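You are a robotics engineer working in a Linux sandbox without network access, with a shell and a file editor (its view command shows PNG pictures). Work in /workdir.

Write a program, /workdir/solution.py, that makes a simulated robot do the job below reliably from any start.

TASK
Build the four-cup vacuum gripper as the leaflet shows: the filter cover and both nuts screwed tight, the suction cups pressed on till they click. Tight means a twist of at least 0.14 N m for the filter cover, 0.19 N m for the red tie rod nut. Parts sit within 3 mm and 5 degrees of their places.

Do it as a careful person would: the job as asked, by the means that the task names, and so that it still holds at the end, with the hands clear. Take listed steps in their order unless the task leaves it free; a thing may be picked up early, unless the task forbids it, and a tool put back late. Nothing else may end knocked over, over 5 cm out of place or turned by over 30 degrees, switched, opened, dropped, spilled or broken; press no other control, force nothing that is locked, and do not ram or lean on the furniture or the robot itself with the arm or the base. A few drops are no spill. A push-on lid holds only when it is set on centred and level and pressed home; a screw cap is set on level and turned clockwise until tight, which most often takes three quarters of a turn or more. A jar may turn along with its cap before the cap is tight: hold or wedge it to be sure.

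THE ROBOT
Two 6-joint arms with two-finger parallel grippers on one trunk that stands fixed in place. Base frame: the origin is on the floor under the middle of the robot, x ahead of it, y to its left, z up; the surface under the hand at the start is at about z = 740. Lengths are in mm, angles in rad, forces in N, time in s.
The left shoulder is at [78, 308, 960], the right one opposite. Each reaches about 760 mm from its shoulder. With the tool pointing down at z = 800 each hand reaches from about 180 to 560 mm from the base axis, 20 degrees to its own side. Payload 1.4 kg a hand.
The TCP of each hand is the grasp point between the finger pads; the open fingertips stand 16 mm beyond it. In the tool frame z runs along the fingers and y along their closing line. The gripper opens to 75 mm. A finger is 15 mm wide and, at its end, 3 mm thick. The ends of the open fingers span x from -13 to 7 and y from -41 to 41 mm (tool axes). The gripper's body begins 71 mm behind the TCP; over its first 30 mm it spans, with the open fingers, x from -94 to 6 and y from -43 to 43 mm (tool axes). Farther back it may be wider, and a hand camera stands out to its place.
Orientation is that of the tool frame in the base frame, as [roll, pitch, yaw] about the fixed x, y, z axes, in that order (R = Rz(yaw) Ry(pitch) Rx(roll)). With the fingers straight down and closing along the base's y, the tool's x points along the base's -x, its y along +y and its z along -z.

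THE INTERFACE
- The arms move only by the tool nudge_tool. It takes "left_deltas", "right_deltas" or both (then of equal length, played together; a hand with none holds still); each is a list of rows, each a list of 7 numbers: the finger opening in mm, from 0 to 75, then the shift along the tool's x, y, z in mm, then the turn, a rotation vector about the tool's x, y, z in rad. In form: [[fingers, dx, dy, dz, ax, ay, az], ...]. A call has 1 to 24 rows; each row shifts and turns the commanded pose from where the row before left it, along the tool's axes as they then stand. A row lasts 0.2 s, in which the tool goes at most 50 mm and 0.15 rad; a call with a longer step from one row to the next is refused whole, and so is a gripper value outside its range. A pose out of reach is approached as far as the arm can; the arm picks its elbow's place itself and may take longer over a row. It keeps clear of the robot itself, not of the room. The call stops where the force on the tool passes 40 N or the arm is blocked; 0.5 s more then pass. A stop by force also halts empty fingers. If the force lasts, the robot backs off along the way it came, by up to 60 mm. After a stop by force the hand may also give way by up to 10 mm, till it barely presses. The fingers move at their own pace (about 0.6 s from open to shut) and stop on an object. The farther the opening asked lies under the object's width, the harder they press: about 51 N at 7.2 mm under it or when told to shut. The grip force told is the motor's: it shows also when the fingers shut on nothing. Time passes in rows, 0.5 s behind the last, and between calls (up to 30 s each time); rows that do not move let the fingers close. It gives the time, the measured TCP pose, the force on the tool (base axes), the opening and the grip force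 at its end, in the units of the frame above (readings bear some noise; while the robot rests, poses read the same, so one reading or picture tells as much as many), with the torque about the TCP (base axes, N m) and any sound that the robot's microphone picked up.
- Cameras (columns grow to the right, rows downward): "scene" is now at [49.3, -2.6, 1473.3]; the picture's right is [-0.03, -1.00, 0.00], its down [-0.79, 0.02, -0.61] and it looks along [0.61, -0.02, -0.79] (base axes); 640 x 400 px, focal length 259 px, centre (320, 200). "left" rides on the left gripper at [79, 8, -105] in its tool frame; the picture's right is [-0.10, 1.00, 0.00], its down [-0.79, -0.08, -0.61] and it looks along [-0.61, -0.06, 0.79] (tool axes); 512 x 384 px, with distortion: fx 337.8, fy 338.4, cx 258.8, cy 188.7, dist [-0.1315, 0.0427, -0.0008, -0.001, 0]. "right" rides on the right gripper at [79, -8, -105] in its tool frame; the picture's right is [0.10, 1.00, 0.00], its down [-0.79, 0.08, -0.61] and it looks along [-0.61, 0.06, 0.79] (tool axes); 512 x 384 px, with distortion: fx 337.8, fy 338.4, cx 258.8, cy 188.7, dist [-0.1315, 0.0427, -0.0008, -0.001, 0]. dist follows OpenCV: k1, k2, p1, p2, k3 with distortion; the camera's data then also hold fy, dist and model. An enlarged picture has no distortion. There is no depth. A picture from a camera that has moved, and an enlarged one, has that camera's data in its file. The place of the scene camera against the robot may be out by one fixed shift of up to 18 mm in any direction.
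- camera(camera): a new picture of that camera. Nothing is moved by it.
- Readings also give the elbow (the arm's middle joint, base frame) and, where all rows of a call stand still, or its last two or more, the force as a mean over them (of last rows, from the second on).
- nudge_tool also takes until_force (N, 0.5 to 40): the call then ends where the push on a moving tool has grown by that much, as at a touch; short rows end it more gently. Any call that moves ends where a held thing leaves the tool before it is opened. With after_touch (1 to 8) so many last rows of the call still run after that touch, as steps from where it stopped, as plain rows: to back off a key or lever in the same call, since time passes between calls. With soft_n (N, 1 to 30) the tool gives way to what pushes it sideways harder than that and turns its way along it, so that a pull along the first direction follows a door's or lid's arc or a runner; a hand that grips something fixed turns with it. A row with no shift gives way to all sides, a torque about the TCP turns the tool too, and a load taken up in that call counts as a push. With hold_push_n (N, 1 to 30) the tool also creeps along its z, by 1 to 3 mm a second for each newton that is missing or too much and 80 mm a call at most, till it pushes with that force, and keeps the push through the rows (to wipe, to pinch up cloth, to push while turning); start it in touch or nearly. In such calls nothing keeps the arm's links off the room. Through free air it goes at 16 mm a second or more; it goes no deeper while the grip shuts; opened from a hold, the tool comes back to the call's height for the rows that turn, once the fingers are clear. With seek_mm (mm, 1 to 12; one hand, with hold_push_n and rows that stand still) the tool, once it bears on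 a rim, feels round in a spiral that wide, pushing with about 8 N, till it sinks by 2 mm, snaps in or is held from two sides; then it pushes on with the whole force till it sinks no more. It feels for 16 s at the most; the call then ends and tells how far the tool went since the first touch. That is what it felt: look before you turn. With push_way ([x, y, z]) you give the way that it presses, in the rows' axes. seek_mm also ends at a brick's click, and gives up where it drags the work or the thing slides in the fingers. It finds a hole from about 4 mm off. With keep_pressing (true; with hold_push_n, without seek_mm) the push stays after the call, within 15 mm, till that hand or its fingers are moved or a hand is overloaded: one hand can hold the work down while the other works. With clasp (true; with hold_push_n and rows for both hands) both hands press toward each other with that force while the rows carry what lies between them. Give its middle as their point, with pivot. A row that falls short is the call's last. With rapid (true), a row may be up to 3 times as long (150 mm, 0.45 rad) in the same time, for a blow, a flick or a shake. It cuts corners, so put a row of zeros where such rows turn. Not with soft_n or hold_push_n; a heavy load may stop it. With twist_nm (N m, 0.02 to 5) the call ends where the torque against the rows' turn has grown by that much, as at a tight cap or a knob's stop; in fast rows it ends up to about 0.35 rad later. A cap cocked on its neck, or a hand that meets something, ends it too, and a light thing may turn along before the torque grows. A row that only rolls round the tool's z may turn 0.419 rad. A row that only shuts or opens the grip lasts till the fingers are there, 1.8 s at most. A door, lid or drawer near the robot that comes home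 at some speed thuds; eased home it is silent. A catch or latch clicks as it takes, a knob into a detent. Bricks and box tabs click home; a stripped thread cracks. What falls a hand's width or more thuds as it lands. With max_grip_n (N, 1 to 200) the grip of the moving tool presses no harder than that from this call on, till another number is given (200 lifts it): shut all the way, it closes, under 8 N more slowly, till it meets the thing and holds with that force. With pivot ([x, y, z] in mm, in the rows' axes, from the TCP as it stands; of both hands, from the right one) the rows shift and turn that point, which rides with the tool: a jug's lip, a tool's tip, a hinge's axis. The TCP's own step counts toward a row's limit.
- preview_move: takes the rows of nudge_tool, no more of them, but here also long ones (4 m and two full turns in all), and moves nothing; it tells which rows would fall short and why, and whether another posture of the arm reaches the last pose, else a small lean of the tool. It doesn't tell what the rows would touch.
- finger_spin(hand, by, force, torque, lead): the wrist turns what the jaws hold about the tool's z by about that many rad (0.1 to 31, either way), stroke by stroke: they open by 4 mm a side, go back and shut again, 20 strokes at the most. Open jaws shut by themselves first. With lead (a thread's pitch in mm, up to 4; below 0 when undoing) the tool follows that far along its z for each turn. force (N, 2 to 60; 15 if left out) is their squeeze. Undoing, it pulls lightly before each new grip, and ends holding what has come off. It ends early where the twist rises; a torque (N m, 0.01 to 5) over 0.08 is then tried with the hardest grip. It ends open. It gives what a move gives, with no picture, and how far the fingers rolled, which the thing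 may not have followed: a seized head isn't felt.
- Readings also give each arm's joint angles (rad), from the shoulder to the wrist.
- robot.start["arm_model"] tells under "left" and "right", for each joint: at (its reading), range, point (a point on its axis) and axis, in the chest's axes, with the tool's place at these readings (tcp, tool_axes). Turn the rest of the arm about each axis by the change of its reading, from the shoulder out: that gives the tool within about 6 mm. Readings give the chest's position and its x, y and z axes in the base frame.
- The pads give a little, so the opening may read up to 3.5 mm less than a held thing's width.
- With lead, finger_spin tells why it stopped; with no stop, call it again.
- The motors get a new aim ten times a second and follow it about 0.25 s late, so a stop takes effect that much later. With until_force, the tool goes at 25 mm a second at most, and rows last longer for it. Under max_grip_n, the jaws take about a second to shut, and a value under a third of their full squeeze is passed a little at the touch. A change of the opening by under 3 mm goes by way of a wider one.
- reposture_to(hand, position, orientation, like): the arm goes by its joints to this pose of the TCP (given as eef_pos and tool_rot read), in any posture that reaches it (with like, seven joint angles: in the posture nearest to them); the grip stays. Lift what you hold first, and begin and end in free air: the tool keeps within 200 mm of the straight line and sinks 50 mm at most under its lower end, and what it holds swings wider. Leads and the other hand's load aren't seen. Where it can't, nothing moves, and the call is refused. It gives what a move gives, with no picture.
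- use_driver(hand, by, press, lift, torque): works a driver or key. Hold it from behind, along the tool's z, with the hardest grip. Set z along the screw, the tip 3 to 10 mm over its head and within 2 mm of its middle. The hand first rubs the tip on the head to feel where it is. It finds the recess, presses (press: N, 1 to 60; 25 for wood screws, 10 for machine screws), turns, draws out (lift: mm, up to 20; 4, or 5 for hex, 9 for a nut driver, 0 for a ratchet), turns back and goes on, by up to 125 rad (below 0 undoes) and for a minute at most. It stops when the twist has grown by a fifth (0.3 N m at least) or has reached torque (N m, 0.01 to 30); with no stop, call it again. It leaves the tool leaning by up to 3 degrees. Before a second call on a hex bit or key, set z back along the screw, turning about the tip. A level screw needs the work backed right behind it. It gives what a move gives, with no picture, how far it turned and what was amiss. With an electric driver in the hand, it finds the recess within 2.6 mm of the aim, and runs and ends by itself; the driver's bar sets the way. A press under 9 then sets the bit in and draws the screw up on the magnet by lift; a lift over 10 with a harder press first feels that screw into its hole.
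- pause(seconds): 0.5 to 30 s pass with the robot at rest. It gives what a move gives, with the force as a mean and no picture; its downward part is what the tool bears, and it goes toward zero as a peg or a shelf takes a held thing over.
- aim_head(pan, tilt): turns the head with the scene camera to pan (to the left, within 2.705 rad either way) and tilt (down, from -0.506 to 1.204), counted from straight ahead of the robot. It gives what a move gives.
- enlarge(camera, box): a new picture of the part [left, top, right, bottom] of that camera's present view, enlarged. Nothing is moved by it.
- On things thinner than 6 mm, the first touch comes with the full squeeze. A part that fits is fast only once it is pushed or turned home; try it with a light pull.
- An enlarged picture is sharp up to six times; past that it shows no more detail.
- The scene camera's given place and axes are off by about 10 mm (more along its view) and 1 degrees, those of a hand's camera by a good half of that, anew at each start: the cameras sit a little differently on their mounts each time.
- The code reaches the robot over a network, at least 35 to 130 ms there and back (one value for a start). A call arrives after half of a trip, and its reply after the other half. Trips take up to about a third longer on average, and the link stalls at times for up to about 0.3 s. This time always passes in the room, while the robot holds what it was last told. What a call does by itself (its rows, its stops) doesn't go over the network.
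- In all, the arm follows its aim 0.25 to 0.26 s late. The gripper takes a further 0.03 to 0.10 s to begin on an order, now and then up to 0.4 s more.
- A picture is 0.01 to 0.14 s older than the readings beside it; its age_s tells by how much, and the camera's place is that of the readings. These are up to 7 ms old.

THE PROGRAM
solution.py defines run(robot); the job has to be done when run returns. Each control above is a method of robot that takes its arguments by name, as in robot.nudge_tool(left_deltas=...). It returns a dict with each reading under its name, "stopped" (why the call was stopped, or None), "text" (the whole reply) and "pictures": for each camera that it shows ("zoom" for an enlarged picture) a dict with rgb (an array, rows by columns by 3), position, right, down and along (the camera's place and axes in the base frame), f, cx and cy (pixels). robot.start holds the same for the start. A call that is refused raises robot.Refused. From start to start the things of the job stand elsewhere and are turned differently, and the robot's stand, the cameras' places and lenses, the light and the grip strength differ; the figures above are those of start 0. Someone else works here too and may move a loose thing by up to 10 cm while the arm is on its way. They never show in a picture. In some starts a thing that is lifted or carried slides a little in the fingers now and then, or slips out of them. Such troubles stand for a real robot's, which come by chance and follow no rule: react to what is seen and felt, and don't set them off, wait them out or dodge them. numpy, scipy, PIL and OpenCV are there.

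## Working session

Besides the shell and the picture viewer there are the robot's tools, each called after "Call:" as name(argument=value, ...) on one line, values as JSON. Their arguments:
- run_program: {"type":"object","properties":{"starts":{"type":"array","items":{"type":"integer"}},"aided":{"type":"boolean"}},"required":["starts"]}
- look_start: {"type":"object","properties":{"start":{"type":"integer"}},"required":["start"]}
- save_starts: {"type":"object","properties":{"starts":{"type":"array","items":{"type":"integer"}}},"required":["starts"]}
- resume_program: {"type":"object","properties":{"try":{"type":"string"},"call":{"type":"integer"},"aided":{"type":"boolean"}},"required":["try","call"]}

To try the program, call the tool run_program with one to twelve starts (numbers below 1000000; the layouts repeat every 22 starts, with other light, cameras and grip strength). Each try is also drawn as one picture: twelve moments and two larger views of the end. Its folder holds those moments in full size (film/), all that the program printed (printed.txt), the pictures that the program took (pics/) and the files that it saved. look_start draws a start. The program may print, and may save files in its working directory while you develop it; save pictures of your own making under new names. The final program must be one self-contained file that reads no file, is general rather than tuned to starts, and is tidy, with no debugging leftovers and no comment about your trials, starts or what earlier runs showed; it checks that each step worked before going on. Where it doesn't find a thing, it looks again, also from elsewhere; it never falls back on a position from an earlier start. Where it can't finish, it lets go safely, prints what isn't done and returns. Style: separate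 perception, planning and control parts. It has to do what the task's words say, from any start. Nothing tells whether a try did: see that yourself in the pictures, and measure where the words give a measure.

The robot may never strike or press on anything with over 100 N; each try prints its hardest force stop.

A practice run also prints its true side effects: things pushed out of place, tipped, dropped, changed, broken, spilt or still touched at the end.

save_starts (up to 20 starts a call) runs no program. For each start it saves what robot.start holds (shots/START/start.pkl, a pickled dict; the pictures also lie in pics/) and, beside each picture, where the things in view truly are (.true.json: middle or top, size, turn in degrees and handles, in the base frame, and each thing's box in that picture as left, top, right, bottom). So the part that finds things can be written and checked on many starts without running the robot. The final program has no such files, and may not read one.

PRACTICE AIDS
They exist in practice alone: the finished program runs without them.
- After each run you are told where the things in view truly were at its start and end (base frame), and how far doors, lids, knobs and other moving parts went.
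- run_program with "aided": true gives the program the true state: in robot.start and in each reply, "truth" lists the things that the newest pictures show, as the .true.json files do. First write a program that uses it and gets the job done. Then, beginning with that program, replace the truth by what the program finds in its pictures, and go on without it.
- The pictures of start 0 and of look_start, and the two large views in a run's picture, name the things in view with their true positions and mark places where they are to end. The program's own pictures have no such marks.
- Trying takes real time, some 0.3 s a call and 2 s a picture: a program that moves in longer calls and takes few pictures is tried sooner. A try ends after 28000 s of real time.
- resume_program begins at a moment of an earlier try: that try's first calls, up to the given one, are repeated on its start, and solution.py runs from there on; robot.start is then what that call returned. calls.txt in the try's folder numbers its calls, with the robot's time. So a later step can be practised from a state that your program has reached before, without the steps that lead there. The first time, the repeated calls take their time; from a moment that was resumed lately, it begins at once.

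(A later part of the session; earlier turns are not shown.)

Call:
run_program(starts=[87,109,62,48,75,58,59,45,46,42,57,60], aided=true)

```text
start 87: the program ran to its end; ended at 1464 s after 935 calls; force stops 0; side effects: none; picture: runs/031_start87/film.png
truly, at the start (base frame, mm): gripper flange middle [247.0, 421.0, 796.0], turned -52.0 degrees; filter element middle [317.0, 483.0, 753.0], turned -99.0 degrees; spacer tube middle [-2.0, 736.0, 770.0], turned -80.0 degrees; spacer tube middle [50.0, 660.0, 770.0], turned 57.0 degrees; carrier bar middle [319.0, 656.0, 758.0], turned -43.0 degrees; keeper bar middle [252.0, 633.0, 751.0], turned -40.0 degrees; coil spring middle [410.0, 127.0, 758.0], turned 15.0 degrees; cup plunger middle [433.0, 177.0, 778.0], turned -111.0 degrees; coil spring middle [410.0, 484.0, 750.0], turned 139.0 degrees; cup plunger middle [523.0, 407.0, 770.0], turned 135.0 degrees; coil spring middle [505.0, 20.0, 749.0], turned -131.0 degrees; cup plunger middle [576.0, 360.0, 770.0], turned -165.0 degrees; coil spring middle [778.0, 360.0, 750.0], turned -124.0 degrees; cup plunger middle [409.0, 413.0, 770.0], turned -117.0 degrees; filter cover middle [-77.0, 614.0, 760.0], turned 84.0 degrees; red tie rod nut middle [308.0, 270.0, 755.0], turned -23.0 degrees
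truly, at the end (base frame, mm): gripper flange middle [281.0, 477.0, 796.0], turned 117.0 degrees; filter element middle [281.0, 476.0, 773.0], turned -94.0 degrees; spacer tube middle [245.0, 549.0, 774.0], turned -48.0 degrees; spacer tube middle [317.0, 405.0, 774.0], turned 58.0 degrees; carrier bar middle [281.0, 477.0, 814.0], turned -63.0 degrees; keeper bar middle [252.0, 633.0, 751.0], turned -40.0 degrees; coil spring middle [299.0, 442.0, 816.0], turned 89.0 degrees; cup plunger middle [407.0, 161.0, 778.0], turned -112.0 degrees; coil spring middle [262.0, 513.0, 816.0], turned 164.0 degrees; cup plunger middle [523.0, 407.0, 770.0], turned 135.0 degrees; coil spring middle [334.0, 371.0, 816.0], turned -169.0 degrees; cup plunger middle [576.0, 360.0, 770.0], turned -165.0 degrees; coil spring middle [749.0, 333.0, 749.0], turned -75.0 degrees; cup plunger middle [409.0, 413.0, 770.0], turned -117.0 degrees; filter cover middle [281.0, 477.0, 780.0], turned 136.0 degrees; red tie rod nut middle [308.0, 270.0, 755.0], turned -23.0 degrees
Setback: the spring does not go into its place.
Setback: the spring is not where it was.
Setback: the spring is not where it was.
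Setback: the spring is not where it was.
Setback: the spring is not where it was.
Setback: the spring is not where it was.
Setback: the spring is not where it was.
Setback: the spring is not where it was.
This step has failed too often.
Not done: spring, plunger, plunger, plunger, plunger, keeper bar, nut, nut, suction cup, suction cup, suction cup, suction cup.

start 109: the program crashed; ended at 1429 s after 906 calls; force stops 0; side effects: none; picture: runs/031_start109/film.png
truly, at the start (base frame, mm): gripper flange middle [247.0, 421.0, 796.0], turned -52.0 degrees; filter element middle [317.0, 483.0, 753.0], turned -99.0 degrees; spacer tube middle [-2.0, 736.0, 770.0], turned -80.0 degrees; spacer tube middle [50.0, 660.0, 770.0], turned 57.0 degrees; carrier bar middle [319.0, 656.0, 758.0], turned -43.0 degrees; keeper bar middle [252.0, 633.0, 751.0], turned -40.0 degrees; coil spring middle [410.0, 127.0, 758.0], turned 15.0 degrees; cup plunger middle [433.0, 177.0, 778.0], turned -111.0 degrees; coil spring middle [410.0, 484.0, 750.0], turned 139.0 degrees; cup plunger middle [523.0, 407.0, 770.0], turned 135.0 degrees; coil spring middle [505.0, 20.0, 749.0], turned -131.0 degrees; cup plunger middle [576.0, 360.0, 770.0], turned -165.0 degrees; coil spring middle [778.0, 360.0, 750.0], turned -124.0 degrees; cup plunger middle [409.0, 413.0, 770.0], turned -117.0 degrees; filter cover middle [-77.0, 614.0, 760.0], turned 84.0 degrees; red tie rod nut middle [308.0, 270.0, 755.0], turned -23.0 degrees
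truly, at the end (base frame, mm): gripper flange middle [321.0, 433.0, 796.0], turned -58.0 degrees; filter element middle [320.0, 433.0, 773.0], turned -100.0 degrees; spacer tube middle [363.0, 365.0, 774.0], turned -79.0 degrees; spacer tube middle [278.0, 501.0, 774.0], turned 49.0 degrees; carrier bar middle [321.0, 433.0, 814.0], turned 122.0 degrees; keeper bar middle [252.0, 633.0, 751.0], turned -40.0 degrees; coil spring middle [300.0, 466.0, 816.0], turned -46.0 degrees; cup plunger middle [433.0, 177.0, 778.0], turned -111.0 degrees; coil spring middle [342.0, 399.0, 816.0], turned -82.0 degrees; cup plunger middle [523.0, 407.0, 770.0], turned 135.0 degrees; coil spring middle [258.0, 535.0, 816.0], turned 0.0 degrees; cup plunger middle [576.0, 360.0, 770.0], turned -165.0 degrees; coil spring middle [746.0, 383.0, 749.0], turned 102.0 degrees; cup plunger middle [409.0, 413.0, 770.0], turned -117.0 degrees; filter cover middle [321.0, 433.0, 780.0], turned 145.0 degrees; red tie rod nut middle [308.0, 270.0, 755.0], turned -23.0 degrees
Setback: the arm was stopped on its way: stopped in row 8 (left hand): the held thing left the tool; the commanded pose is now the measured one.
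Setback: the spring is not where it was.
Setback: the spring is not where it was.
Traceback (most recent call last):
  File "solution.py", line 2860, in run
    builder.build()
    ~~~~~~~~~~~~~^^
  File "solution.py", line 2550, in build
    self.fill_slots()
    ~~~~~~~~~~~~~~~^^
  File "solution.py", line 2555, in fill_slots
    self.persist(lambda: self.place(self.to_do[0]))
    ~~~~~~~~~~~~^^^^^^^^^^^^^^^^^^^^^^^^^^^^^^^^^^^
  File "solution.py", line 2569, in persist
    return step()
  File "solution.py", line 2555, in <lambda>
    self.persist(lambda: self.place(self.to_do[0]))
                         ~~~~~~~~~~^^^^^^^^^^^^^^^
  File "solution.py", line 2621, in place
    arm, grip = self.fetch(world.parts(kind), lambda planner: planner.seating_goals(world.seat(slot), slot.depth))
                ~~~~~~~~~~^^^^^^^^^^^^^^^^^^^^^^^^^^^^^^^^^^^^^^^^^^^^^^^^^^^^^^^^^^^^^^^^^^^^^^^^^^^^^^^^^^^^^^^^
  File "solution.py", line 2453, in fetch
    things = self.pull_closer(nearest, *drag)
  File "solution.py", line 2486, in pull_closer
    self.survey()
    ~~~~~~~~~~~^^
  File "solution.py", line 2290, in survey
    view = self.world.read(*(self.scan_around(*in_view) if in_view else self.rig.scan_table()))
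                             ~~~~~~~~~~~~~~~~^^^^^^^^^^
  File "solution.py", line 2303, in scan_around
    return merge(*pictures, limbs), pose
           ~~~~~^^^^^^^^^^^^^^^^^^
  File "solution.py", line 666, in merge
    gain, later = np.median((first['rgb'][..., 1] + 1) / (second['rgb'][..., 1] + 1)), gaps[1] > gaps[0]
                            ~~~~~~~~~~~~~~~~~~~~~~~~~~~^~~~~~~~~~~~~~~~~~~~~~~~~~~~~
ValueError: operands could not be broadcast together with shapes (676,2224) (680,2224)

start 62: the program ran to its end; ended at 2293 s after 1320 calls; force stops 0; side effects: none; picture: runs/031_start62/film.png
truly, at the start (base frame, mm): gripper flange middle [497.0, -18.0, 796.0], turned -134.0 degrees; filter element middle [267.0, 298.0, 761.0], turned 158.0 degrees; spacer tube middle [213.0, 234.0, 762.0], turned -45.0 degrees; spacer tube middle [250.0, 34.0, 762.0], turned 70.0 degrees; carrier bar middle [381.0, 507.0, 763.0], turned 126.0 degrees; keeper bar middle [497.0, 293.0, 752.0], turned -1.0 degrees; coil spring middle [573.0, -158.0, 750.0], turned 53.0 degrees; cup plunger middle [356.0, -82.0, 770.0], turned -63.0 degrees; coil spring middle [243.0, -9.0, 750.0], turned -154.0 degrees; cup plunger middle [300.0, -432.0, 770.0], turned -158.0 degrees; coil spring middle [274.0, -130.0, 750.0], turned 45.0 degrees; cup plunger middle [355.0, -401.0, 778.0], turned -140.0 degrees; coil spring middle [366.0, -470.0, 750.0], turned -78.0 degrees; cup plunger middle [269.0, -194.0, 778.0], turned -115.0 degrees; filter cover middle [346.0, 105.0, 752.0], turned 12.0 degrees; red tie rod nut middle [356.0, -347.0, 763.0], turned 82.0 degrees
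truly, at the end (base frame, mm): gripper flange middle [383.0, 95.0, 796.0], turned -111.0 degrees; filter element middle [383.0, 95.0, 773.0], turned 88.0 degrees; spacer tube middle [354.0, 21.0, 774.0], turned 9.0 degrees; carrier bar middle [383.0, 95.0, 814.0], turned -111.0 degrees; keeper bar middle [383.0, 95.0, 836.0], turned -111.0 degrees; cup plunger middle [369.0, 58.0, 823.0], turned 100.0 degrees; coil spring middle [398.0, 133.0, 816.0], turned 145.0 degrees; coil spring middle [369.0, 57.0, 816.0], turned 44.0 degrees; cup plunger middle [398.0, 132.0, 823.0], turned -145.0 degrees; filter cover middle [383.0, 95.0, 780.0], turned 32.0 degrees; red tie rod nut middle [354.0, 21.0, 855.0], turned 65.0 degrees; red tie rod nut middle [412.0, 170.0, 855.0], turned 160.0 degrees; suction cup middle [427.0, 207.0, 858.0], turned -111.0 degrees; suction cup middle [369.0, 58.0, 858.0], turned 138.0 degrees; suction cup middle [398.0, 132.0, 858.0], turned 31.0 degrees; suction cup middle [340.0, -17.0, 858.0], turned -49.0 degrees
The vacuum gripper is built.

start 48: the program ran to its end; ended at 2653 s after 1592 calls; force stops 0; side effects: none; picture: runs/031_start48/film.png
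truly, at the start (base frame, mm): gripper flange middle [602.0, -65.0, 796.0], turned 96.0 degrees; filter element middle [422.0, 204.0, 761.0], turned -100.0 degrees; spacer tube middle [693.0, -21.0, 762.0], turned -172.0 degrees; spacer tube middle [373.0, 66.0, 762.0], turned -177.0 degrees; carrier bar middle [500.0, 401.0, 764.0], turned 134.0 degrees; keeper bar middle [463.0, 261.0, 752.0], turned 0.0 degrees; coil spring middle [425.0, 16.0, 750.0], turned 125.0 degrees; cup plunger middle [394.0, -460.0, 778.0], turned -112.0 degrees; coil spring middle [336.0, -399.0, 750.0], turned 9.0 degrees; cup plunger middle [501.0, -231.0, 770.0], turned -109.0 degrees; coil spring middle [477.0, -391.0, 758.0], turned -124.0 degrees; cup plunger middle [474.0, -78.0, 770.0], turned -163.0 degrees; coil spring middle [684.0, -347.0, 750.0], turned 83.0 degrees; cup plunger middle [391.0, -149.0, 770.0], turned -30.0 degrees; filter cover middle [506.0, 97.0, 752.0], turned -96.0 degrees; red tie rod nut middle [716.0, -415.0, 755.0], turned 137.0 degrees
truly, at the end (base frame, mm): gripper flange middle [366.0, 21.0, 796.0], turned 67.0 degrees; filter element middle [365.0, 21.0, 773.0], turned -96.0 degrees; spacer tube middle [335.0, -53.0, 774.0], turned -160.0 degrees; spacer tube middle [397.0, 95.0, 774.0], turned 178.0 degrees; carrier bar middle [365.0, 22.0, 814.0], turned 67.0 degrees; keeper bar middle [365.0, 21.0, 836.0], turned -113.0 degrees; cup plunger middle [318.0, -89.0, 823.0], turned -175.0 degrees; coil spring middle [319.0, -88.0, 816.0], turned 140.0 degrees; cup plunger middle [381.0, 58.0, 823.0], turned -154.0 degrees; filter cover middle [366.0, 21.0, 780.0], turned -150.0 degrees; red tie rod nut middle [335.0, -53.0, 855.0], turned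 -40.0 degrees; red tie rod nut middle [397.0, 95.0, 855.0], turned -132.0 degrees; suction cup middle [381.0, 58.0, 858.0], turned 136.0 degrees; suction cup middle [318.0, -89.0, 858.0], turned -125.0 degrees; suction cup middle [350.0, -16.0, 858.0], turned 18.0 degrees; suction cup middle [412.0, 132.0, 858.0], turned -152.0 degrees
Setback: the spring is not where it was.
The vacuum gripper is built.

start 75: the program ran to its end; ended at 2504 s after 1469 calls; force stops 0; side effects: none; picture: runs/031_start75/film.png
truly, at the start (base frame, mm): gripper flange middle [473.0, 41.0, 796.0], turned 20.0 degrees; filter element middle [390.0, 274.0, 761.0], turned -81.0 degrees; spacer tube middle [470.0, 532.0, 762.0], turned 76.0 degrees; spacer tube middle [679.0, 71.0, 762.0], turned 51.0 degrees; carrier bar middle [460.0, 398.0, 766.0], turned -3.0 degrees; keeper bar middle [648.0, 260.0, 744.0], turned -88.0 degrees; coil spring middle [685.0, -268.0, 750.0], turned 15.0 degrees; cup plunger middle [376.0, -171.0, 778.0], turned -44.0 degrees; coil spring middle [320.0, -225.0, 750.0], turned -33.0 degrees; cup plunger middle [635.0, -245.0, 778.0], turned -157.0 degrees; coil spring middle [343.0, -375.0, 750.0], turned -56.0 degrees; cup plunger middle [383.0, -94.0, 770.0], turned -171.0 degrees; coil spring middle [612.0, -85.0, 750.0], turned 94.0 degrees; cup plunger middle [410.0, -261.0, 778.0], turned 61.0 degrees; filter cover middle [414.0, 161.0, 752.0], turned 93.0 degrees; red tie rod nut middle [327.0, 5.0, 755.0], turned -122.0 degrees
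truly, at the end (base frame, mm): gripper flange middle [369.0, 57.0, 796.0], turned -118.0 degrees; filter element middle [368.0, 58.0, 773.0], turned -89.0 degrees; spacer tube middle [406.0, 128.0, 774.0], turned 13.0 degrees; spacer tube middle [331.0, -13.0, 774.0], turned 109.0 degrees; carrier bar middle [368.0, 57.0, 814.0], turned 62.0 degrees; keeper bar middle [368.0, 57.0, 836.0], turned -118.0 degrees; cup plunger middle [349.0, 22.0, 823.0], turned -1.0 degrees; filter cover middle [369.0, 57.0, 780.0], turned 84.0 degrees; red tie rod nut middle [406.0, 128.0, 855.0], turned 14.0 degrees; red tie rod nut middle [331.0, -13.0, 855.0], turned 88.0 degrees; suction cup middle [349.0, 22.0, 858.0], turned -139.0 degrees; suction cup middle [387.0, 92.0, 858.0], turned 156.0 degrees; suction cup middle [311.0, -49.0, 858.0], turned -7.0 degrees; suction cup middle [425.0, 163.0, 858.0], turned 14.0 degrees
The vacuum gripper is built.

start 58: the program ran to its end; ended at 2513 s after 1528 calls; force stops 0; side effects: none; picture: runs/031_start58/film.png
truly, at the start (base frame, mm): gripper flange middle [525.0, 12.0, 796.0], turned 87.0 degrees; filter element middle [366.0, 80.0, 753.0], turned 151.0 degrees; spacer tube middle [409.0, 111.0, 762.0], turned -52.0 degrees; spacer tube middle [480.0, 301.0, 770.0], turned 145.0 degrees; carrier bar middle [486.0, 464.0, 763.0], turned 28.0 degrees; keeper bar middle [661.0, 107.0, 744.0], turned 94.0 degrees; cup plunger middle [436.0, 25.0, 770.0], turned 62.0 degrees; coil spring middle [323.0, -251.0, 750.0], turned 68.0 degrees; cup plunger middle [600.0, -239.0, 778.0], turned -130.0 degrees; coil spring middle [405.0, -290.0, 758.0], turned -31.0 degrees; coil spring middle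 [330.0, -360.0, 750.0], turned 107.0 degrees; cup plunger middle [458.0, -393.0, 778.0], turned -9.0 degrees; filter cover middle [425.0, 287.0, 760.0], turned 53.0 degrees; red tie rod nut middle [603.0, -144.0, 755.0], turned 153.0 degrees; suction cup middle [346.0, -91.0, 752.0], turned 44.0 degrees; suction cup middle [377.0, -218.0, 760.0], turned -127.0 degrees
truly, at the end (base frame, mm): gripper flange middle [366.0, 64.0, 796.0], turned 82.0 degrees; spacer tube middle [355.0, -15.0, 774.0], turned -124.0 degrees; spacer tube middle [378.0, 143.0, 774.0], turned 111.0 degrees; carrier bar middle [366.0, 64.0, 814.0], turned -98.0 degrees; keeper bar middle [365.0, 64.0, 836.0], turned 82.0 degrees; filter cover middle [366.0, 64.0, 780.0], turned 76.0 degrees; red tie rod nut middle [377.0, 144.0, 855.0], turned -179.0 degrees; red tie rod nut middle [354.0, -15.0, 855.0], turned -23.0 degrees; suction cup middle [348.0, -55.0, 858.0], turned 91.0 degrees; suction cup middle [383.0, 183.0, 858.0], turned -172.0 degrees; suction cup middle [359.0, 24.0, 858.0], turned 3.0 degrees; suction cup middle [371.0, 104.0, 858.0], turned -78.0 degrees
Setback: the suction cup is not where it was.
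The vacuum gripper is built.

start 59: the program ran to its end; ended at 2519 s after 1507 calls; force stops 1, the hardest at 40 N; side effects: none; picture: runs/031_start59/film.png
truly, at the start (base frame, mm): gripper flange middle [575.0, 127.0, 796.0], turned -150.0 degrees; filter element middle [447.0, 305.0, 761.0], turned -25.0 degrees; spacer tube middle [341.0, 183.0, 762.0], turned 25.0 degrees; spacer tube middle [430.0, 162.0, 762.0], turned -136.0 degrees; carrier bar middle [509.0, 589.0, 763.0], turned 57.0 degrees; keeper bar middle [604.0, 397.0, 752.0], turned -164.0 degrees; coil spring middle [665.0, -8.0, 750.0], turned -64.0 degrees; cup plunger middle [388.0, -64.0, 770.0], turned 51.0 degrees; coil spring middle [473.0, -75.0, 750.0], turned -179.0 degrees; cup plunger middle [434.0, -45.0, 770.0], turned -110.0 degrees; coil spring middle [519.0, -216.0, 758.0], turned -4.0 degrees; cup plunger middle [418.0, -302.0, 778.0], turned -155.0 degrees; coil spring middle [742.0, -268.0, 750.0], turned 54.0 degrees; cup plunger middle [565.0, -426.0, 770.0], turned -3.0 degrees; filter cover middle [393.0, 73.0, 752.0], turned -114.0 degrees; red tie rod nut middle [645.0, -109.0, 755.0], turned 177.0 degrees
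truly, at the end (base frame, mm): gripper flange middle [374.0, 83.0, 796.0], turned 55.0 degrees; filter element middle [375.0, 83.0, 773.0], turned -29.0 degrees; spacer tube middle [421.0, 148.0, 774.0], turned -23.0 degrees; spacer tube middle [328.0, 18.0, 774.0], turned 62.0 degrees; carrier bar middle [374.0, 83.0, 814.0], turned -126.0 degrees; keeper bar middle [374.0, 83.0, 836.0], turned 55.0 degrees; coil spring middle [444.0, 180.0, 816.0], turned -25.0 degrees; cup plunger middle [397.0, 115.0, 823.0], turned -103.0 degrees; coil spring middle [397.0, 115.0, 816.0], turned 21.0 degrees; cup plunger middle [351.0, 50.0, 823.0], turned 65.0 degrees; coil spring middle [350.0, 50.0, 816.0], turned 39.0 degrees; coil spring middle [305.0, -15.0, 816.0], turned 72.0 degrees; filter cover middle [374.0, 83.0, 780.0], turned -179.0 degrees; red tie rod nut middle [328.0, 18.0, 855.0], turned -65.0 degrees; red tie rod nut middle [421.0, 148.0, 855.0], turned -155.0 degrees; suction cup middle [304.0, -15.0, 858.0], turned 156.0 degrees
The vacuum gripper is built.

start 45: the program ran to its end; ended at 2717 s after 1598 calls; force stops 0; side effects: none; picture: runs/031_start45/film.png
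truly, at the start (base frame, mm): gripper flange middle [559.0, 63.0, 796.0], turned -95.0 degrees; filter element middle [333.0, 490.0, 753.0], turned 87.0 degrees; spacer tube middle [345.0, 111.0, 762.0], turned -88.0 degrees; spacer tube middle [403.0, 65.0, 762.0], turned 156.0 degrees; carrier bar middle [497.0, 403.0, 766.0], turned -14.0 degrees; keeper bar middle [555.0, 316.0, 752.0], turned 173.0 degrees; coil spring middle [516.0, -72.0, 750.0], turned -95.0 degrees; cup plunger middle [317.0, -60.0, 770.0], turned 98.0 degrees; coil spring middle [537.0, -114.0, 750.0], turned 27.0 degrees; cup plunger middle [401.0, -48.0, 770.0], turned -140.0 degrees; coil spring middle [750.0, -222.0, 750.0], turned -152.0 degrees; coil spring middle [482.0, -435.0, 750.0], turned 128.0 degrees; cup plunger middle [403.0, -345.0, 778.0], turned 27.0 degrees; filter cover middle [443.0, 164.0, 752.0], turned -50.0 degrees; red tie rod nut middle [567.0, -74.0, 755.0], turned -179.0 degrees; red tie rod nut middle [705.0, -165.0, 755.0], turned -9.0 degrees
truly, at the end (base frame, mm): gripper flange middle [366.0, 122.0, 796.0], turned -105.0 degrees; filter element middle [366.0, 123.0, 773.0], turned 81.0 degrees; carrier bar middle [366.0, 122.0, 814.0], turned -106.0 degrees; keeper bar middle [367.0, 123.0, 836.0], turned 74.0 degrees; filter cover middle [366.0, 122.0, 780.0], turned -52.0 degrees; red tie rod nut middle [345.0, 45.0, 855.0], turned -30.0 degrees; red tie rod nut middle [388.0, 199.0, 855.0], turned -131.0 degrees; suction cup middle [398.0, 238.0, 858.0], turned 16.0 degrees; suction cup middle [334.0, 7.0, 858.0], turned 46.0 degrees; suction cup middle [377.0, 161.0, 858.0], turned -49.0 degrees; suction cup middle [356.0, 84.0, 858.0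], turned 125.0 degrees
The vacuum gripper is built.

start 46: the program ran to its end; ended at 2588 s after 1505 calls; force stops 0; side effects: none; picture: runs/031_start46/film.png
truly, at the start (base frame, mm): gripper flange middle [486.0, 67.0, 796.0], turned -92.0 degrees; filter element middle [296.0, 188.0, 753.0], turned -68.0 degrees; spacer tube middle [514.0, 315.0, 770.0], turned 30.0 degrees; spacer tube middle [638.0, 261.0, 762.0], turned -132.0 degrees; carrier bar middle [480.0, 465.0, 766.0], turned 18.0 degrees; keeper bar middle [581.0, 76.0, 744.0], turned 92.0 degrees; coil spring middle [575.0, -276.0, 758.0], turned 162.0 degrees; cup plunger middle [503.0, -341.0, 778.0], turned -1.0 degrees; coil spring middle [440.0, -300.0, 758.0], turned -83.0 degrees; cup plunger middle [571.0, -164.0, 778.0], turned -179.0 degrees; coil spring middle [316.0, -391.0, 749.0], turned 178.0 degrees; cup plunger middle [357.0, -163.0, 758.0], turned 6.0 degrees; coil spring middle [627.0, -58.0, 750.0], turned -88.0 degrees; cup plunger middle [439.0, -384.0, 770.0], turned -42.0 degrees; filter cover middle [319.0, 74.0, 752.0], turned -43.0 degrees; red tie rod nut middle [405.0, -68.0, 755.0], turned 96.0 degrees
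truly, at the end (base frame, mm): gripper flange middle [337.0, 70.0, 796.0], turned -138.0 degrees; filter element middle [337.0, 71.0, 773.0], turned -100.0 degrees; spacer tube middle [397.0, 124.0, 774.0], turned -9.0 degrees; carrier bar middle [337.0, 70.0, 814.0], turned -138.0 degrees; keeper bar middle [337.0, 70.0, 836.0], turned 42.0 degrees; coil spring middle [308.0, 44.0, 816.0], turned -177.0 degrees; cup plunger middle [425.0, 151.0, 823.0], turned 67.0 degrees; cup plunger middle [248.0, -10.0, 823.0], turned 26.0 degrees; filter cover middle [337.0, 70.0, 780.0], turned -63.0 degrees; red tie rod nut middle [397.0, 124.0, 855.0], turned -112.0 degrees; red tie rod nut middle [278.0, 16.0, 855.0], turned -85.0 degrees; suction cup middle [307.0, 43.0, 858.0], turned 147.0 degrees; suction cup middle [425.0, 151.0, 858.0], turned -47.0 degrees; suction cup middle [366.0, 98.0, 858.0], turned 53.0 degrees; suction cup middle [248.0, -10.0, 858.0], turned -66.0 degrees; parts board middle [446.0, 363.0, 751.0], turned -91.0 degrees
The vacuum gripper is built.

start 42: the program ran to its end; ended at 2905 s after 1778 calls; force stops 0; side effects: none; picture: runs/031_start42/film.png
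truly, at the start (base frame, mm): gripper flange middle [530.0, 130.0, 796.0], turned -46.0 degrees; filter element middle [331.0, 70.0, 753.0], turned 72.0 degrees; spacer tube middle [372.0, 231.0, 762.0], turned -63.0 degrees; spacer tube middle [539.0, 251.0, 750.0], turned 177.0 degrees; carrier bar middle [515.0, 533.0, 765.0], turned -21.0 degrees; keeper bar middle [387.0, 407.0, 752.0], turned -10.0 degrees; coil spring middle [327.0, -208.0, 758.0], turned 0.0 degrees; cup plunger middle [355.0, 10.0, 770.0], turned 22.0 degrees; coil spring middle [565.0, -33.0, 750.0], turned 66.0 degrees; cup plunger middle [446.0, -76.0, 770.0], turned -85.0 degrees; coil spring middle [655.0, -57.0, 750.0], turned 81.0 degrees; cup plunger middle [699.0, -273.0, 770.0], turned 18.0 degrees; coil spring middle [608.0, -120.0, 749.0], turned -103.0 degrees; cup plunger middle [579.0, -313.0, 778.0], turned -173.0 degrees; filter cover middle [395.0, 331.0, 760.0], turned -116.0 degrees; red tie rod nut middle [345.0, -41.0, 755.0], turned -87.0 degrees
truly, at the end (base frame, mm): gripper flange middle [420.0, 154.0, 796.0], turned -101.0 degrees; filter element middle [420.0, 154.0, 773.0], turned -166.0 degrees; spacer tube middle [436.0, 232.0, 774.0], turned -110.0 degrees; spacer tube middle [405.0, 75.0, 774.0], turned 2.0 degrees; carrier bar middle [420.0, 154.0, 814.0], turned -101.0 degrees; keeper bar middle [420.0, 154.0, 836.0], turned 79.0 degrees; coil spring middle [428.0, 194.0, 816.0], turned 58.0 degrees; cup plunger middle [428.0, 193.0, 823.0], turned 35.0 degrees; coil spring middle [413.0, 115.0, 816.0], turned -73.0 degrees; cup plunger middle [412.0, 115.0, 823.0], turned 4.0 degrees; cup plunger middle [398.0, 36.0, 823.0], turned 58.0 degrees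; coil spring middle [398.0, 36.0, 816.0], turned -55.0 degrees; cup plunger middle [443.0, 272.0, 823.0], turned 34.0 degrees; filter cover middle [420.0, 154.0, 780.0], turned -83.0 degrees; red tie rod nut middle [436.0, 232.0, 855.0], turned 90.0 degrees; red tie rod nut middle [405.0, 75.0, 855.0], turned 13.0 degrees
Setback: the arm was stopped on its way: stopped in row 7 (left hand): the held thing left the tool; the commanded pose is now the measured one.
Setback: the spacer has slipped out of the fingers.
Setback: the arm was stopped on its way: stopped in row 18 (left hand): the held thing left the tool; the commanded pose is now the measured one.
Setback: the spacer is not where it was.
Setback: the spacer has slipped out of the fingers.
Setback: the arm was stopped on its way: stopped in row 1 (left hand): the held thing left the tool; the commanded pose is now the measured one.
The vacuum gripper is built.

start 57: the program ran to its end; ended at 2476 s after 1444 calls; force stops 0; side effects: none; picture: runs/031_start57/film.png
truly, at the start (base frame, mm): gripper flange middle [504.0, -7.0, 796.0], turned -91.0 degrees; filter element middle [549.0, 160.0, 753.0], turned -31.0 degrees; spacer tube middle [325.0, 2.0, 762.0], turned -42.0 degrees; spacer tube middle [595.0, 24.0, 762.0], turned -86.0 degrees; carrier bar middle [480.0, 435.0, 766.0], turned 147.0 degrees; keeper bar middle [430.0, 316.0, 752.0], turned 1.0 degrees; coil spring middle [492.0, -497.0, 750.0], turned -132.0 degrees; cup plunger middle [377.0, -14.0, 770.0], turned 152.0 degrees; coil spring middle [489.0, -374.0, 758.0], turned 155.0 degrees; cup plunger middle [402.0, -89.0, 770.0], turned 129.0 degrees; coil spring middle [280.0, -114.0, 750.0],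 turned -101.0 degrees; cup plunger middle [544.0, -509.0, 770.0], turned 129.0 degrees; coil spring middle [663.0, -406.0, 750.0], turned -2.0 degrees; cup plunger middle [567.0, -231.0, 778.0], turned 151.0 degrees; filter cover middle [616.0, 135.0, 752.0], turned 82.0 degrees; red tie rod nut middle [512.0, -204.0, 763.0], turned -42.0 degrees
truly, at the end (base frame, mm): gripper flange middle [319.0, 75.0, 796.0], turned -118.0 degrees; filter element middle [319.0, 75.0, 773.0], turned -130.0 degrees; spacer tube middle [357.0, 146.0, 774.0], turned -63.0 degrees; spacer tube middle [281.0, 5.0, 774.0], turned -1.0 degrees; carrier bar middle [319.0, 75.0, 814.0], turned 62.0 degrees; keeper bar middle [319.0, 75.0, 836.0], turned -119.0 degrees; cup plunger middle [338.0, 110.0, 823.0], turned -34.0 degrees; coil spring middle [300.0, 41.0, 816.0], turned -152.0 degrees; cup plunger middle [299.0, 40.0, 823.0], turned -176.0 degrees; coil spring middle [338.0, 110.0, 816.0], turned 89.0 degrees; coil spring middle [262.0, -31.0, 816.0], turned -112.0 degrees; cup plunger middle [261.0, -31.0, 823.0], turned -169.0 degrees; filter cover middle [319.0, 75.0, 780.0], turned -92.0 degrees; red tie rod nut middle [281.0, 5.0, 855.0], turned 120.0 degrees; red tie rod nut middle [357.0, 146.0, 855.0], turned 25.0 degrees; suction cup middle [338.0, 110.0, 858.0], turned -127.0 degrees
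The vacuum gripper is built.

start 60: the program ran to its end; ended at 744 s after 452 calls; force stops 0; side effects: none; picture: runs/031_start60/film.png
truly, at the start (base frame, mm): gripper flange middle [420.0, 76.0, 796.0], turned 90.0 degrees; filter element middle [564.0, 254.0, 761.0], turned -23.0 degrees; spacer tube middle [629.0, 31.0, 762.0], turned -87.0 degrees; spacer tube middle [338.0, 199.0, 762.0], turned -111.0 degrees; carrier bar middle [527.0, 519.0, 764.0], turned 126.0 degrees; keeper bar middle [481.0, 384.0, 752.0], turned -12.0 degrees; cup plunger middle [290.0, -406.0, 770.0], turned -105.0 degrees; coil spring middle [482.0, -116.0, 749.0], turned -5.0 degrees; cup plunger middle [586.0, -232.0, 778.0], turned -36.0 degrees; coil spring middle [512.0, -426.0, 750.0], turned -96.0 degrees; cup plunger middle [393.0, -96.0, 750.0], turned -4.0 degrees; coil spring middle [378.0, -56.0, 750.0], turned 56.0 degrees; cup plunger middle [316.0, -31.0, 749.0], turned 28.0 degrees; filter cover middle [552.0, 97.0, 752.0], turned -152.0 degrees; red tie rod nut middle [293.0, 142.0, 755.0], turned 178.0 degrees; red tie rod nut middle [455.0, -71.0, 755.0], turned 112.0 degrees
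truly, at the end (base frame, mm): gripper flange middle [420.0, 76.0, 796.0], turned 90.0 degrees; filter element middle [564.0, 254.0, 761.0], turned -23.0 degrees; spacer tube middle [629.0, 31.0, 762.0], turned -87.0 degrees; spacer tube middle [338.0, 199.0, 762.0], turned -111.0 degrees; carrier bar middle [527.0, 519.0, 764.0], turned 126.0 degrees; keeper bar middle [481.0, 384.0, 752.0], turned -12.0 degrees; coil spring middle [532.0, -316.0, 758.0], turned 34.0 degrees; cup plunger middle [290.0, -406.0, 770.0], turned -105.0 degrees; coil spring middle [482.0, -116.0, 749.0], turned -5.0 degrees; cup plunger middle [586.0, -232.0, 778.0], turned -36.0 degrees; coil spring middle [512.0, -426.0, 750.0], turned -96.0 degrees; cup plunger middle [393.0, -96.0, 750.0], turned -4.0 degrees; coil spring middle [378.0, -56.0, 750.0], turned 56.0 degrees; cup plunger middle [316.0, -31.0, 749.0], turned 28.0 degrees; filter cover middle [552.0, 97.0, 752.0], turned -152.0 degrees; red tie rod nut middle [293.0, 142.0, 755.0], turned 178.0 degrees
Setback: the left camera does not recognise the table.
Setback: the left camera does not recognise the table.
Setback: the left camera does not recognise the table.
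Setback: the left camera does not recognise the table.
Setback: the left camera does not recognise the table.
Setback: the left camera does not recognise the table.
Setback: the left camera does not recognise the table.
This step has failed too often.
Not done: filter element, filter cover, spacer, spacer, carrier bar, spring, spring, spring, spring, plunger, plunger, plunger, plunger, keeper bar, nut, nut, suction cup, suction cup, suction cup, suction cup.
```

```bash
cd /workdir && ls && wc -l src/*.py && ls runs | tail -15
```

```text
__pycache__
dev.py
exp
log.txt
mk.sh
models0.py
mont.py
pics
py
rs.sh
runs
shapefit.py
shots
solution.py
src
start0
tmp
   203 src/a_base.py
   176 src/b_solids.py
   197 src/c_parts.py
   224 src/d_view.py
   405 src/e_find.py
   121 src/f_calibrate.py
   192 src/g_world.py
   509 src/h_plan.py
   211 src/i_control.py
   287 src/j_job.py
   338 src/k_build.py
  2863 total
029_start43
030_start21
030_start65
031_start109
031_start42
031_start45
031_start46
031_start48
031_start57
031_start58
031_start59
031_start60
031_start62
031_start75
031_start87
```

```bash
cd /workdir && cat src/j_job.py
```

```text
# ======================================================================================
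# Control: getting ready, and handling the parts
# ======================================================================================

HOVER, FAR_REACH = 40.0, 665.0
SEARCH_POINTS = [(x, y, 0) for x in (410, 240, 70) for y in (-330, -110, 110, -550, 330, 550)]
SCAN_SWINGS, BOARD_REACH = {'left': (-1.2, 1.2), 'right': (1.2, -0.6)}, 570


class Handler:
    """Looks at the table, and takes and leaves things with either arm."""

    def __init__(self, robot):
        self.rig, self.grips_in_use, self.setbacks = Rig(robot), [], 0
        self.world = World(self.rig.facing)
        self.arms = {hand: Arm(self.rig, hand) for hand in SIDE}
        self.models = {hand: arm.model for hand, arm in self.arms.items()}

    def planner(self, *without):
        return Planner(self.world, self.models, self.world.things(*without))

    def go(self, arm, q):
        """Brings an arm to some joint readings by a way that is clear, with the other arm out of that way."""
        for other in self.arms.values():
            if other is not arm:
                self.park(other)
        self.travel(arm, q)

    def travel(self, arm, q):
        load = arm.load.pose(box_surface(*arm.load.shape.box_corners[[0, -1]], 15)) if arm.load else NO_LOAD
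        legs = self.planner().route(arm.hand, arm.q, q, max(arm.opening, arm.width), load)
        if legs is None:
            raise Setback('no clear way for the arm was found')
        stopped = arm.travel([corner for leg in legs if leg for corner in leg + leg[-1:]], 0.7 if arm.load else 1.0)
        if stopped:
            raise Setback(f'the arm was stopped on its way: {stopped}')

    def park(self, arm):
        if self.world.table is None:
            arm.travel([arm.parking])
        elif not arm.parked:
            self.travel(arm, arm.parking)

    def survey(self):
        """Finds everything on the table anew."""
        for arm in self.arms.values():
            self.park(arm)
        self.rig.call('aim_head', pan=self.rig.facing, tilt=1.0)
        in_view = [arm for arm in self.arms.values() if SIDE[arm.hand] * self.rig.facing > 0]
        view = self.world.read(*(self.scan_around(*in_view) if in_view else self.rig.scan_table()))
        overview(self, view)  #dev

    def scan_around(self, arm):
        """Scans the table past an arm that cannot leave the picture, by swinging it to one side and then to the other."""
        pictures, limbs = [], []
        for swing in np.add(SCAN_SWINGS[arm.hand], self.rig.facing):
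            arm.travel([arm.raised(swing), arm.raised(swing, 520, 90, 0.7)])
            picture, pose = self.rig.scan_table()
            pictures.append(picture)
            limbs.append(View(picture, pose).project([frame.p for frame in arm_frames(arm.hand, arm.q)]))
            arm.travel([arm.raised(swing)])
        self.park(arm)
        return merge(*pictures, limbs), pose

    def search(self, kind):
        """Looks for a part of which none is known, from the head and then through the hands' cameras."""
        self.survey()
        for point in self.world.table.frame(SEARCH_POINTS):
            if self.world.parts(kind):
                return
            planner = self.planner()
            arm = self.arms[min(planner.hands, key=lambda hand: reach_of(hand, point))]
            for q in viewpoints(planner, arm.hand, [point], 1):
                arm.opening = 75.0
                self.go(arm, q)
                view = self.take_bearing(arm)
                self.world.add_round_parts(view, 1.0)
                shot(self, arm, view, self.world.bodies(), [], 'search')  #dev
        if not self.world.parts(kind):
            raise Setback(f'no {kind.name} is to be seen')

    def get_ready(self):
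        """Finds the things on the table, and by the large ones where the hands truly are. An arm that is far from both boards stays parked."""
        world = self.world = World(self.rig.facing)
        self.survey()
        before = world.boards + [world.assembly]
        near = {hand: [board.pose.p for board in world.boards if reach_of(hand, board.pose.p) < BOARD_REACH] for hand in SIDE}
        for hand in filter(near.get, SIDE):
            self.calibrate(self.arms[hand], near[hand])
        self.survey()
        for old, new in zip(before, world.boards + [world.assembly]):
            if norm(old.middle - new.middle) > 4 or abs(math.sin(old.pose.yaw - new.pose.yaw)) > 0.04:
                raise Setback(f'the {old.kind.name} has been moved')

    def calibrate(self, arm, boards):
        """Learns where a hand and its camera truly are, from views of the flange and of the boards at some points."""
        flange = self.world.assembly.pose.p
        arm.model.forget()
        arm.opening = 75.0
        for landmarks in [[flange]] + [[(flange + board) / 2, board] for board in boards]:
            for q in viewpoints(self.planner(), arm.hand, landmarks, 5):
                self.go(arm, q)
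                if not arm.model.seat_weight.any():
                    self.find_fingers(arm)
                self.take_bearing(arm)
        say('calibrated', len(arm.model.sightings), np.array([norm(m) for m in arm.model.misfits()]))  #dev
        if len(arm.model.sightings) < 5 or not arm.model.seat_weight.any():
            raise Setback(f'the {arm.hand} camera does not recognise the table')

    def find_fingers(self, arm):
        shots = []
        for opening in (20.0, 75.0):
            arm.grip(opening)
            shots.append((arm.look().picture, arm.width))
        seat, information, support = locate_fingers(shots[::-1], arm.model.mount)
        if support > 0.7:
            arm.model.learn_seat(seat, information)

    def take_bearing(self, arm):
        """Improves the model of an arm from what its camera sees now, and gives that view."""
        world, view = self.world, arm.look()
        if not arm.model.sightings:
            arm.balance = table_balance(view, world.ahead(TABLE_POINTS))
            view = View(view.picture, view.pose, arm.balance, view.screens)
        fit = locate_camera(view, world.bodies(world.leaflet), [world.leaflet.body], len(arm.model.sightings) < 5)
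        if fit.support > 0.62:
            arm.model.learn(arm.q, view.pose, fit.information)
        view.pose = arm.model.camera(arm.q)
        return view

    def sight(self, arm, thing):
        """A thing at the pose where the hand's camera finds it, close to where it was thought to be."""
        view = arm.look(thing.pose(thing.shape.box_corners), 256)
        sighting = sight_part(view, thing, self.world)
        shot(self, arm, view, [sighting.thing.body], self.world.bodies(thing), 'sight')  #dev
        say('sight', thing.kind.name, round(sighting.fit.support, 2), round(float(sighting.share), 2), tw(thing.pose, sighting.thing.pose), versus(sighting.thing))  #dev
        if sighting.fit.support < (0.35 if sighting.share > 0.22 else 0.5):
            self.world.forget(thing)
            raise Setback(f'the {thing.kind.name} is not where it was')
        return self.world.replace(thing, sighting.thing)

    def take(self, thing, grip):
        """Picks a thing up with the grip that comes closest to the planned one, unless a close look calls for a new plan."""
        arm, kind = self.arms[grip.hand], thing.kind
        arm.opening = grip.opening
        self.go(arm, arm.joints(grip.pose.shifted(HOVER * UP)))
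        thing = self.sight(arm, thing)
        grip = self.planner(thing).grip_like(grip, thing)
        if grip is None:
            return False
        arm.opening = grip.opening
        clear = max(6.0, thing.top + 3 - grip.pose(FINGERTIP)[2]) if kind.round else 6.0
        arm.descend(grip.pose, (clear + 6, clear, 0))
        say('at grip', tw(arm.pose, grip.pose))  #dev
        arm.grip(0.0, max_grip_n=kind.squeeze)
        arm.load, arm.hold = pinched(grip.thing.at(arm.pose.inv() * grip.thing.pose), grip.place), grip
        self.world.remove(thing)
        if abs(arm.width - grip.place[1]) > 4:
            say('width', arm.width, grip.place[1])  #dev
            self.let_go(arm, grip.opening)
            raise Setback(f'the fingers missed the {kind.name}')
        arm.move(arm.pose.shifted(HOVER * UP), 7, -kind.weight)
        self.inspect(arm)
        return True

    def check_hold(self, arm):
        if arm.width < arm.hold.place[1] - 8:
            kind, arm.load = arm.load.kind, None
            raise Setback(f'the {kind.name} has slipped out of the fingers')

    def inspect(self, arm):
        """Finds how the load lies in the fingers; tells whether it was recognised, less strictly with each setback."""
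        held = arm.held
        view = arm.look(held.pose(held.shape.box_corners), 170)
        self.check_hold(arm)
        pose, support = sight_load(view, held, arm.pose, self.world.bodies())
        arm.load = held.at(arm.pose.inv() * pose)
        shot(self, arm, view, [arm.held.body], [], 'load')  #dev
        pad = Pose(None, arm.hold.place[0] * UP)  #dev
        say('load', round(support, 2), tw(arm.pose.inv() * held.pose * pad, arm.load.pose * pad), 'at', (arm.load.pose * pad).p, arm.width, versus(arm.held))  #dev
        return support > held.kind.clearness * (1 - 0.12 * self.setbacks)

    def let_go(self, arm, opening, rise=HOVER):
        arm.grip(min(75.0, opening))
        arm.load = None
        arm.move(arm.pose.shifted(rise * UP), 8, 0.0)

    def put_down(self, arm, grip):
        """Leaves the load on the table, as near to the resting pose of the planned grip as the hand allows."""
        self.go(arm, arm.joints(grip.pose.shifted(25 * UP)))
        self.inspect(arm)
        pose, rise = self.planner().leaving_pose(arm.load, grip)
        say('put down', rise)  #dev
        arm.descend(pose.shifted(max(0.0, rise - 1.5) * UP), (11, 5))
        arm.move(pose.shifted((-2 if rise < 1.5 else rise - 1.5) * UP))
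        arm.relax()
        rest = arm.held
        self.let_go(arm, grip.opening)
        return self.sight(arm, self.world.add(settled(rest, grip.thing)))

    def fetch(self, things, goals_of):
        """Takes one of some things of a kind, by way of stopovers if need be, with a grip that suits one of
        the goals that a planner is asked for. Gives the arm and the grip of that goal."""
        world, kind = self.world, things[0].kind
        for _ in range(10):
            planner = self.planner(*things * (not kind.round))
            goals = goals_of(planner)
            leg = planner.transfer(things, goals)
            nearest, cost = min(things, key=remoteness), leg[0] if leg else math.inf
            too_far = remoteness(nearest) > FAR_REACH and cost > 6 - self.setbacks if kind.round else kind in HOLE_TOP and cost > 3.2
            drag = too_far and goals and planner.without(nearest).drag(nearest)
            if drag:
                things = self.pull_closer(nearest, *drag)
                continue
            if leg is None:
                self.make_room(things, bool(goals))
                continue
            _, thing, taking, leaving = leg
            arm, last = self.arms[taking.hand], any(leaving is goal[0] for goal in goals)
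            self.grips_in_use = [taking, leaving]
            say('PLAN', kind.name, thing.middle, desc(taking), '>', desc(leaving), round(leg[0], 1), 'final' if last else 'stop')  #dev
            if not self.take(thing, taking):
                things = [world.assembly if kind is FLANGE else world.loose[-1]]
            elif last:
                return arm, leaving
            else:
                things = [self.put_down(arm, leaving)]
        raise Setback(f'the {kind.name} could not be brought into the right grip')

    def pull_closer(self, thing, drag, hand, start):
        """Draws a thing over the table with the shut fingers; gives the parts of its kind as they then lie."""
        arm = self.arms[hand]
        say('PLAN', 'DRAG', thing.middle, hand, drag.end, drag.stroke, start.axis, drag.stages[-1].middle, round(drag.stages[-1].pose.yaw / RAD), 0, 'drag')  #dev
        arm.opening = 50.0
        self.go(arm, arm.joints(start.shifted(HOVER * UP)))
        seen = self.sight(arm, thing)
        start = start.shifted(drag.point_on(seen) - drag.point_on(thing))
        self.world.forget(seen)
        arm.grip(0.0, max_grip_n=20.0)
        arm.descend(start, (15, 6))
        arm.move(start.shifted(-3 * UP), push=2.5)
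        arm.move(start.shifted(drag.stroke - 3 * UP), 8, onward=True)
        arm.relax()
        arm.move(arm.pose.shifted(HOVER * UP))
        self.world.loose.append(drag.stages[-1])
        self.survey()
        return self.world.parts(thing.kind)

    def set_aside(self, thing):
        self.put_down(*self.fetch([thing], lambda planner: planner.resting_goals(thing.kind)))

    def make_room(self, things, seat_is_free):
        """Sets aside a part that keeps the hand from some things, or from the assembly."""
        hindrance = self.planner().hindrance(things if seat_is_free else [self.world.assembly])
        say('HINDRANCE', hindrance and (hindrance.kind.name, hindrance.middle))  #dev
        if hindrance is None:
            raise Setback(f'no way was found to handle the {things[0].kind.name}')
        self.set_aside(hindrance)

    def free_hands(self):
        """Puts down whatever a hand still holds."""
        for arm in self.arms.values():
            if arm.load:
                arm.grip(0.0)
                if arm.width < arm.hold.place[1] - 8:
                    arm.load = None
                else:
                    self.grips_in_use = [onward_costs(self.planner().resting_goals(arm.load.kind))(arm.hold)[1] or arm.hold]
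                    self.put_down(arm, *self.grips_in_use)


def pinched(load, place):
    """A load as the closing fingers leave it: midway between them and square to their pads."""
    if not load.kind.round and place != FLANGE_NECK:
        point, across = load.pose((load.pose.inv()(PAD)[0], 0, place[0])), load.pose.R[:, 1]
        turn = turn_onto(across, vec(0, math.copysign(1, across[1]), 0))
    else:
        point, turn = load.pose(place[0] * UP), turn_onto(load.pose.axis, load.pose.axis * (1, 0, 1))
    return load.at(load.pose.turned_about(turn, point).shifted((0, -point[1], 0)))


def settled(thing, planned):
    """A thing that has been let go near a planned resting pose, as it comes to rest."""
    pose = Pose(turn_onto(thing.pose.axis, planned.pose.axis) @ thing.pose.R, planned.pose.p)
    return thing.at(pose.shifted((thing.middle - pose(thing.shape.middle)) * (1, 1, 0)))
```

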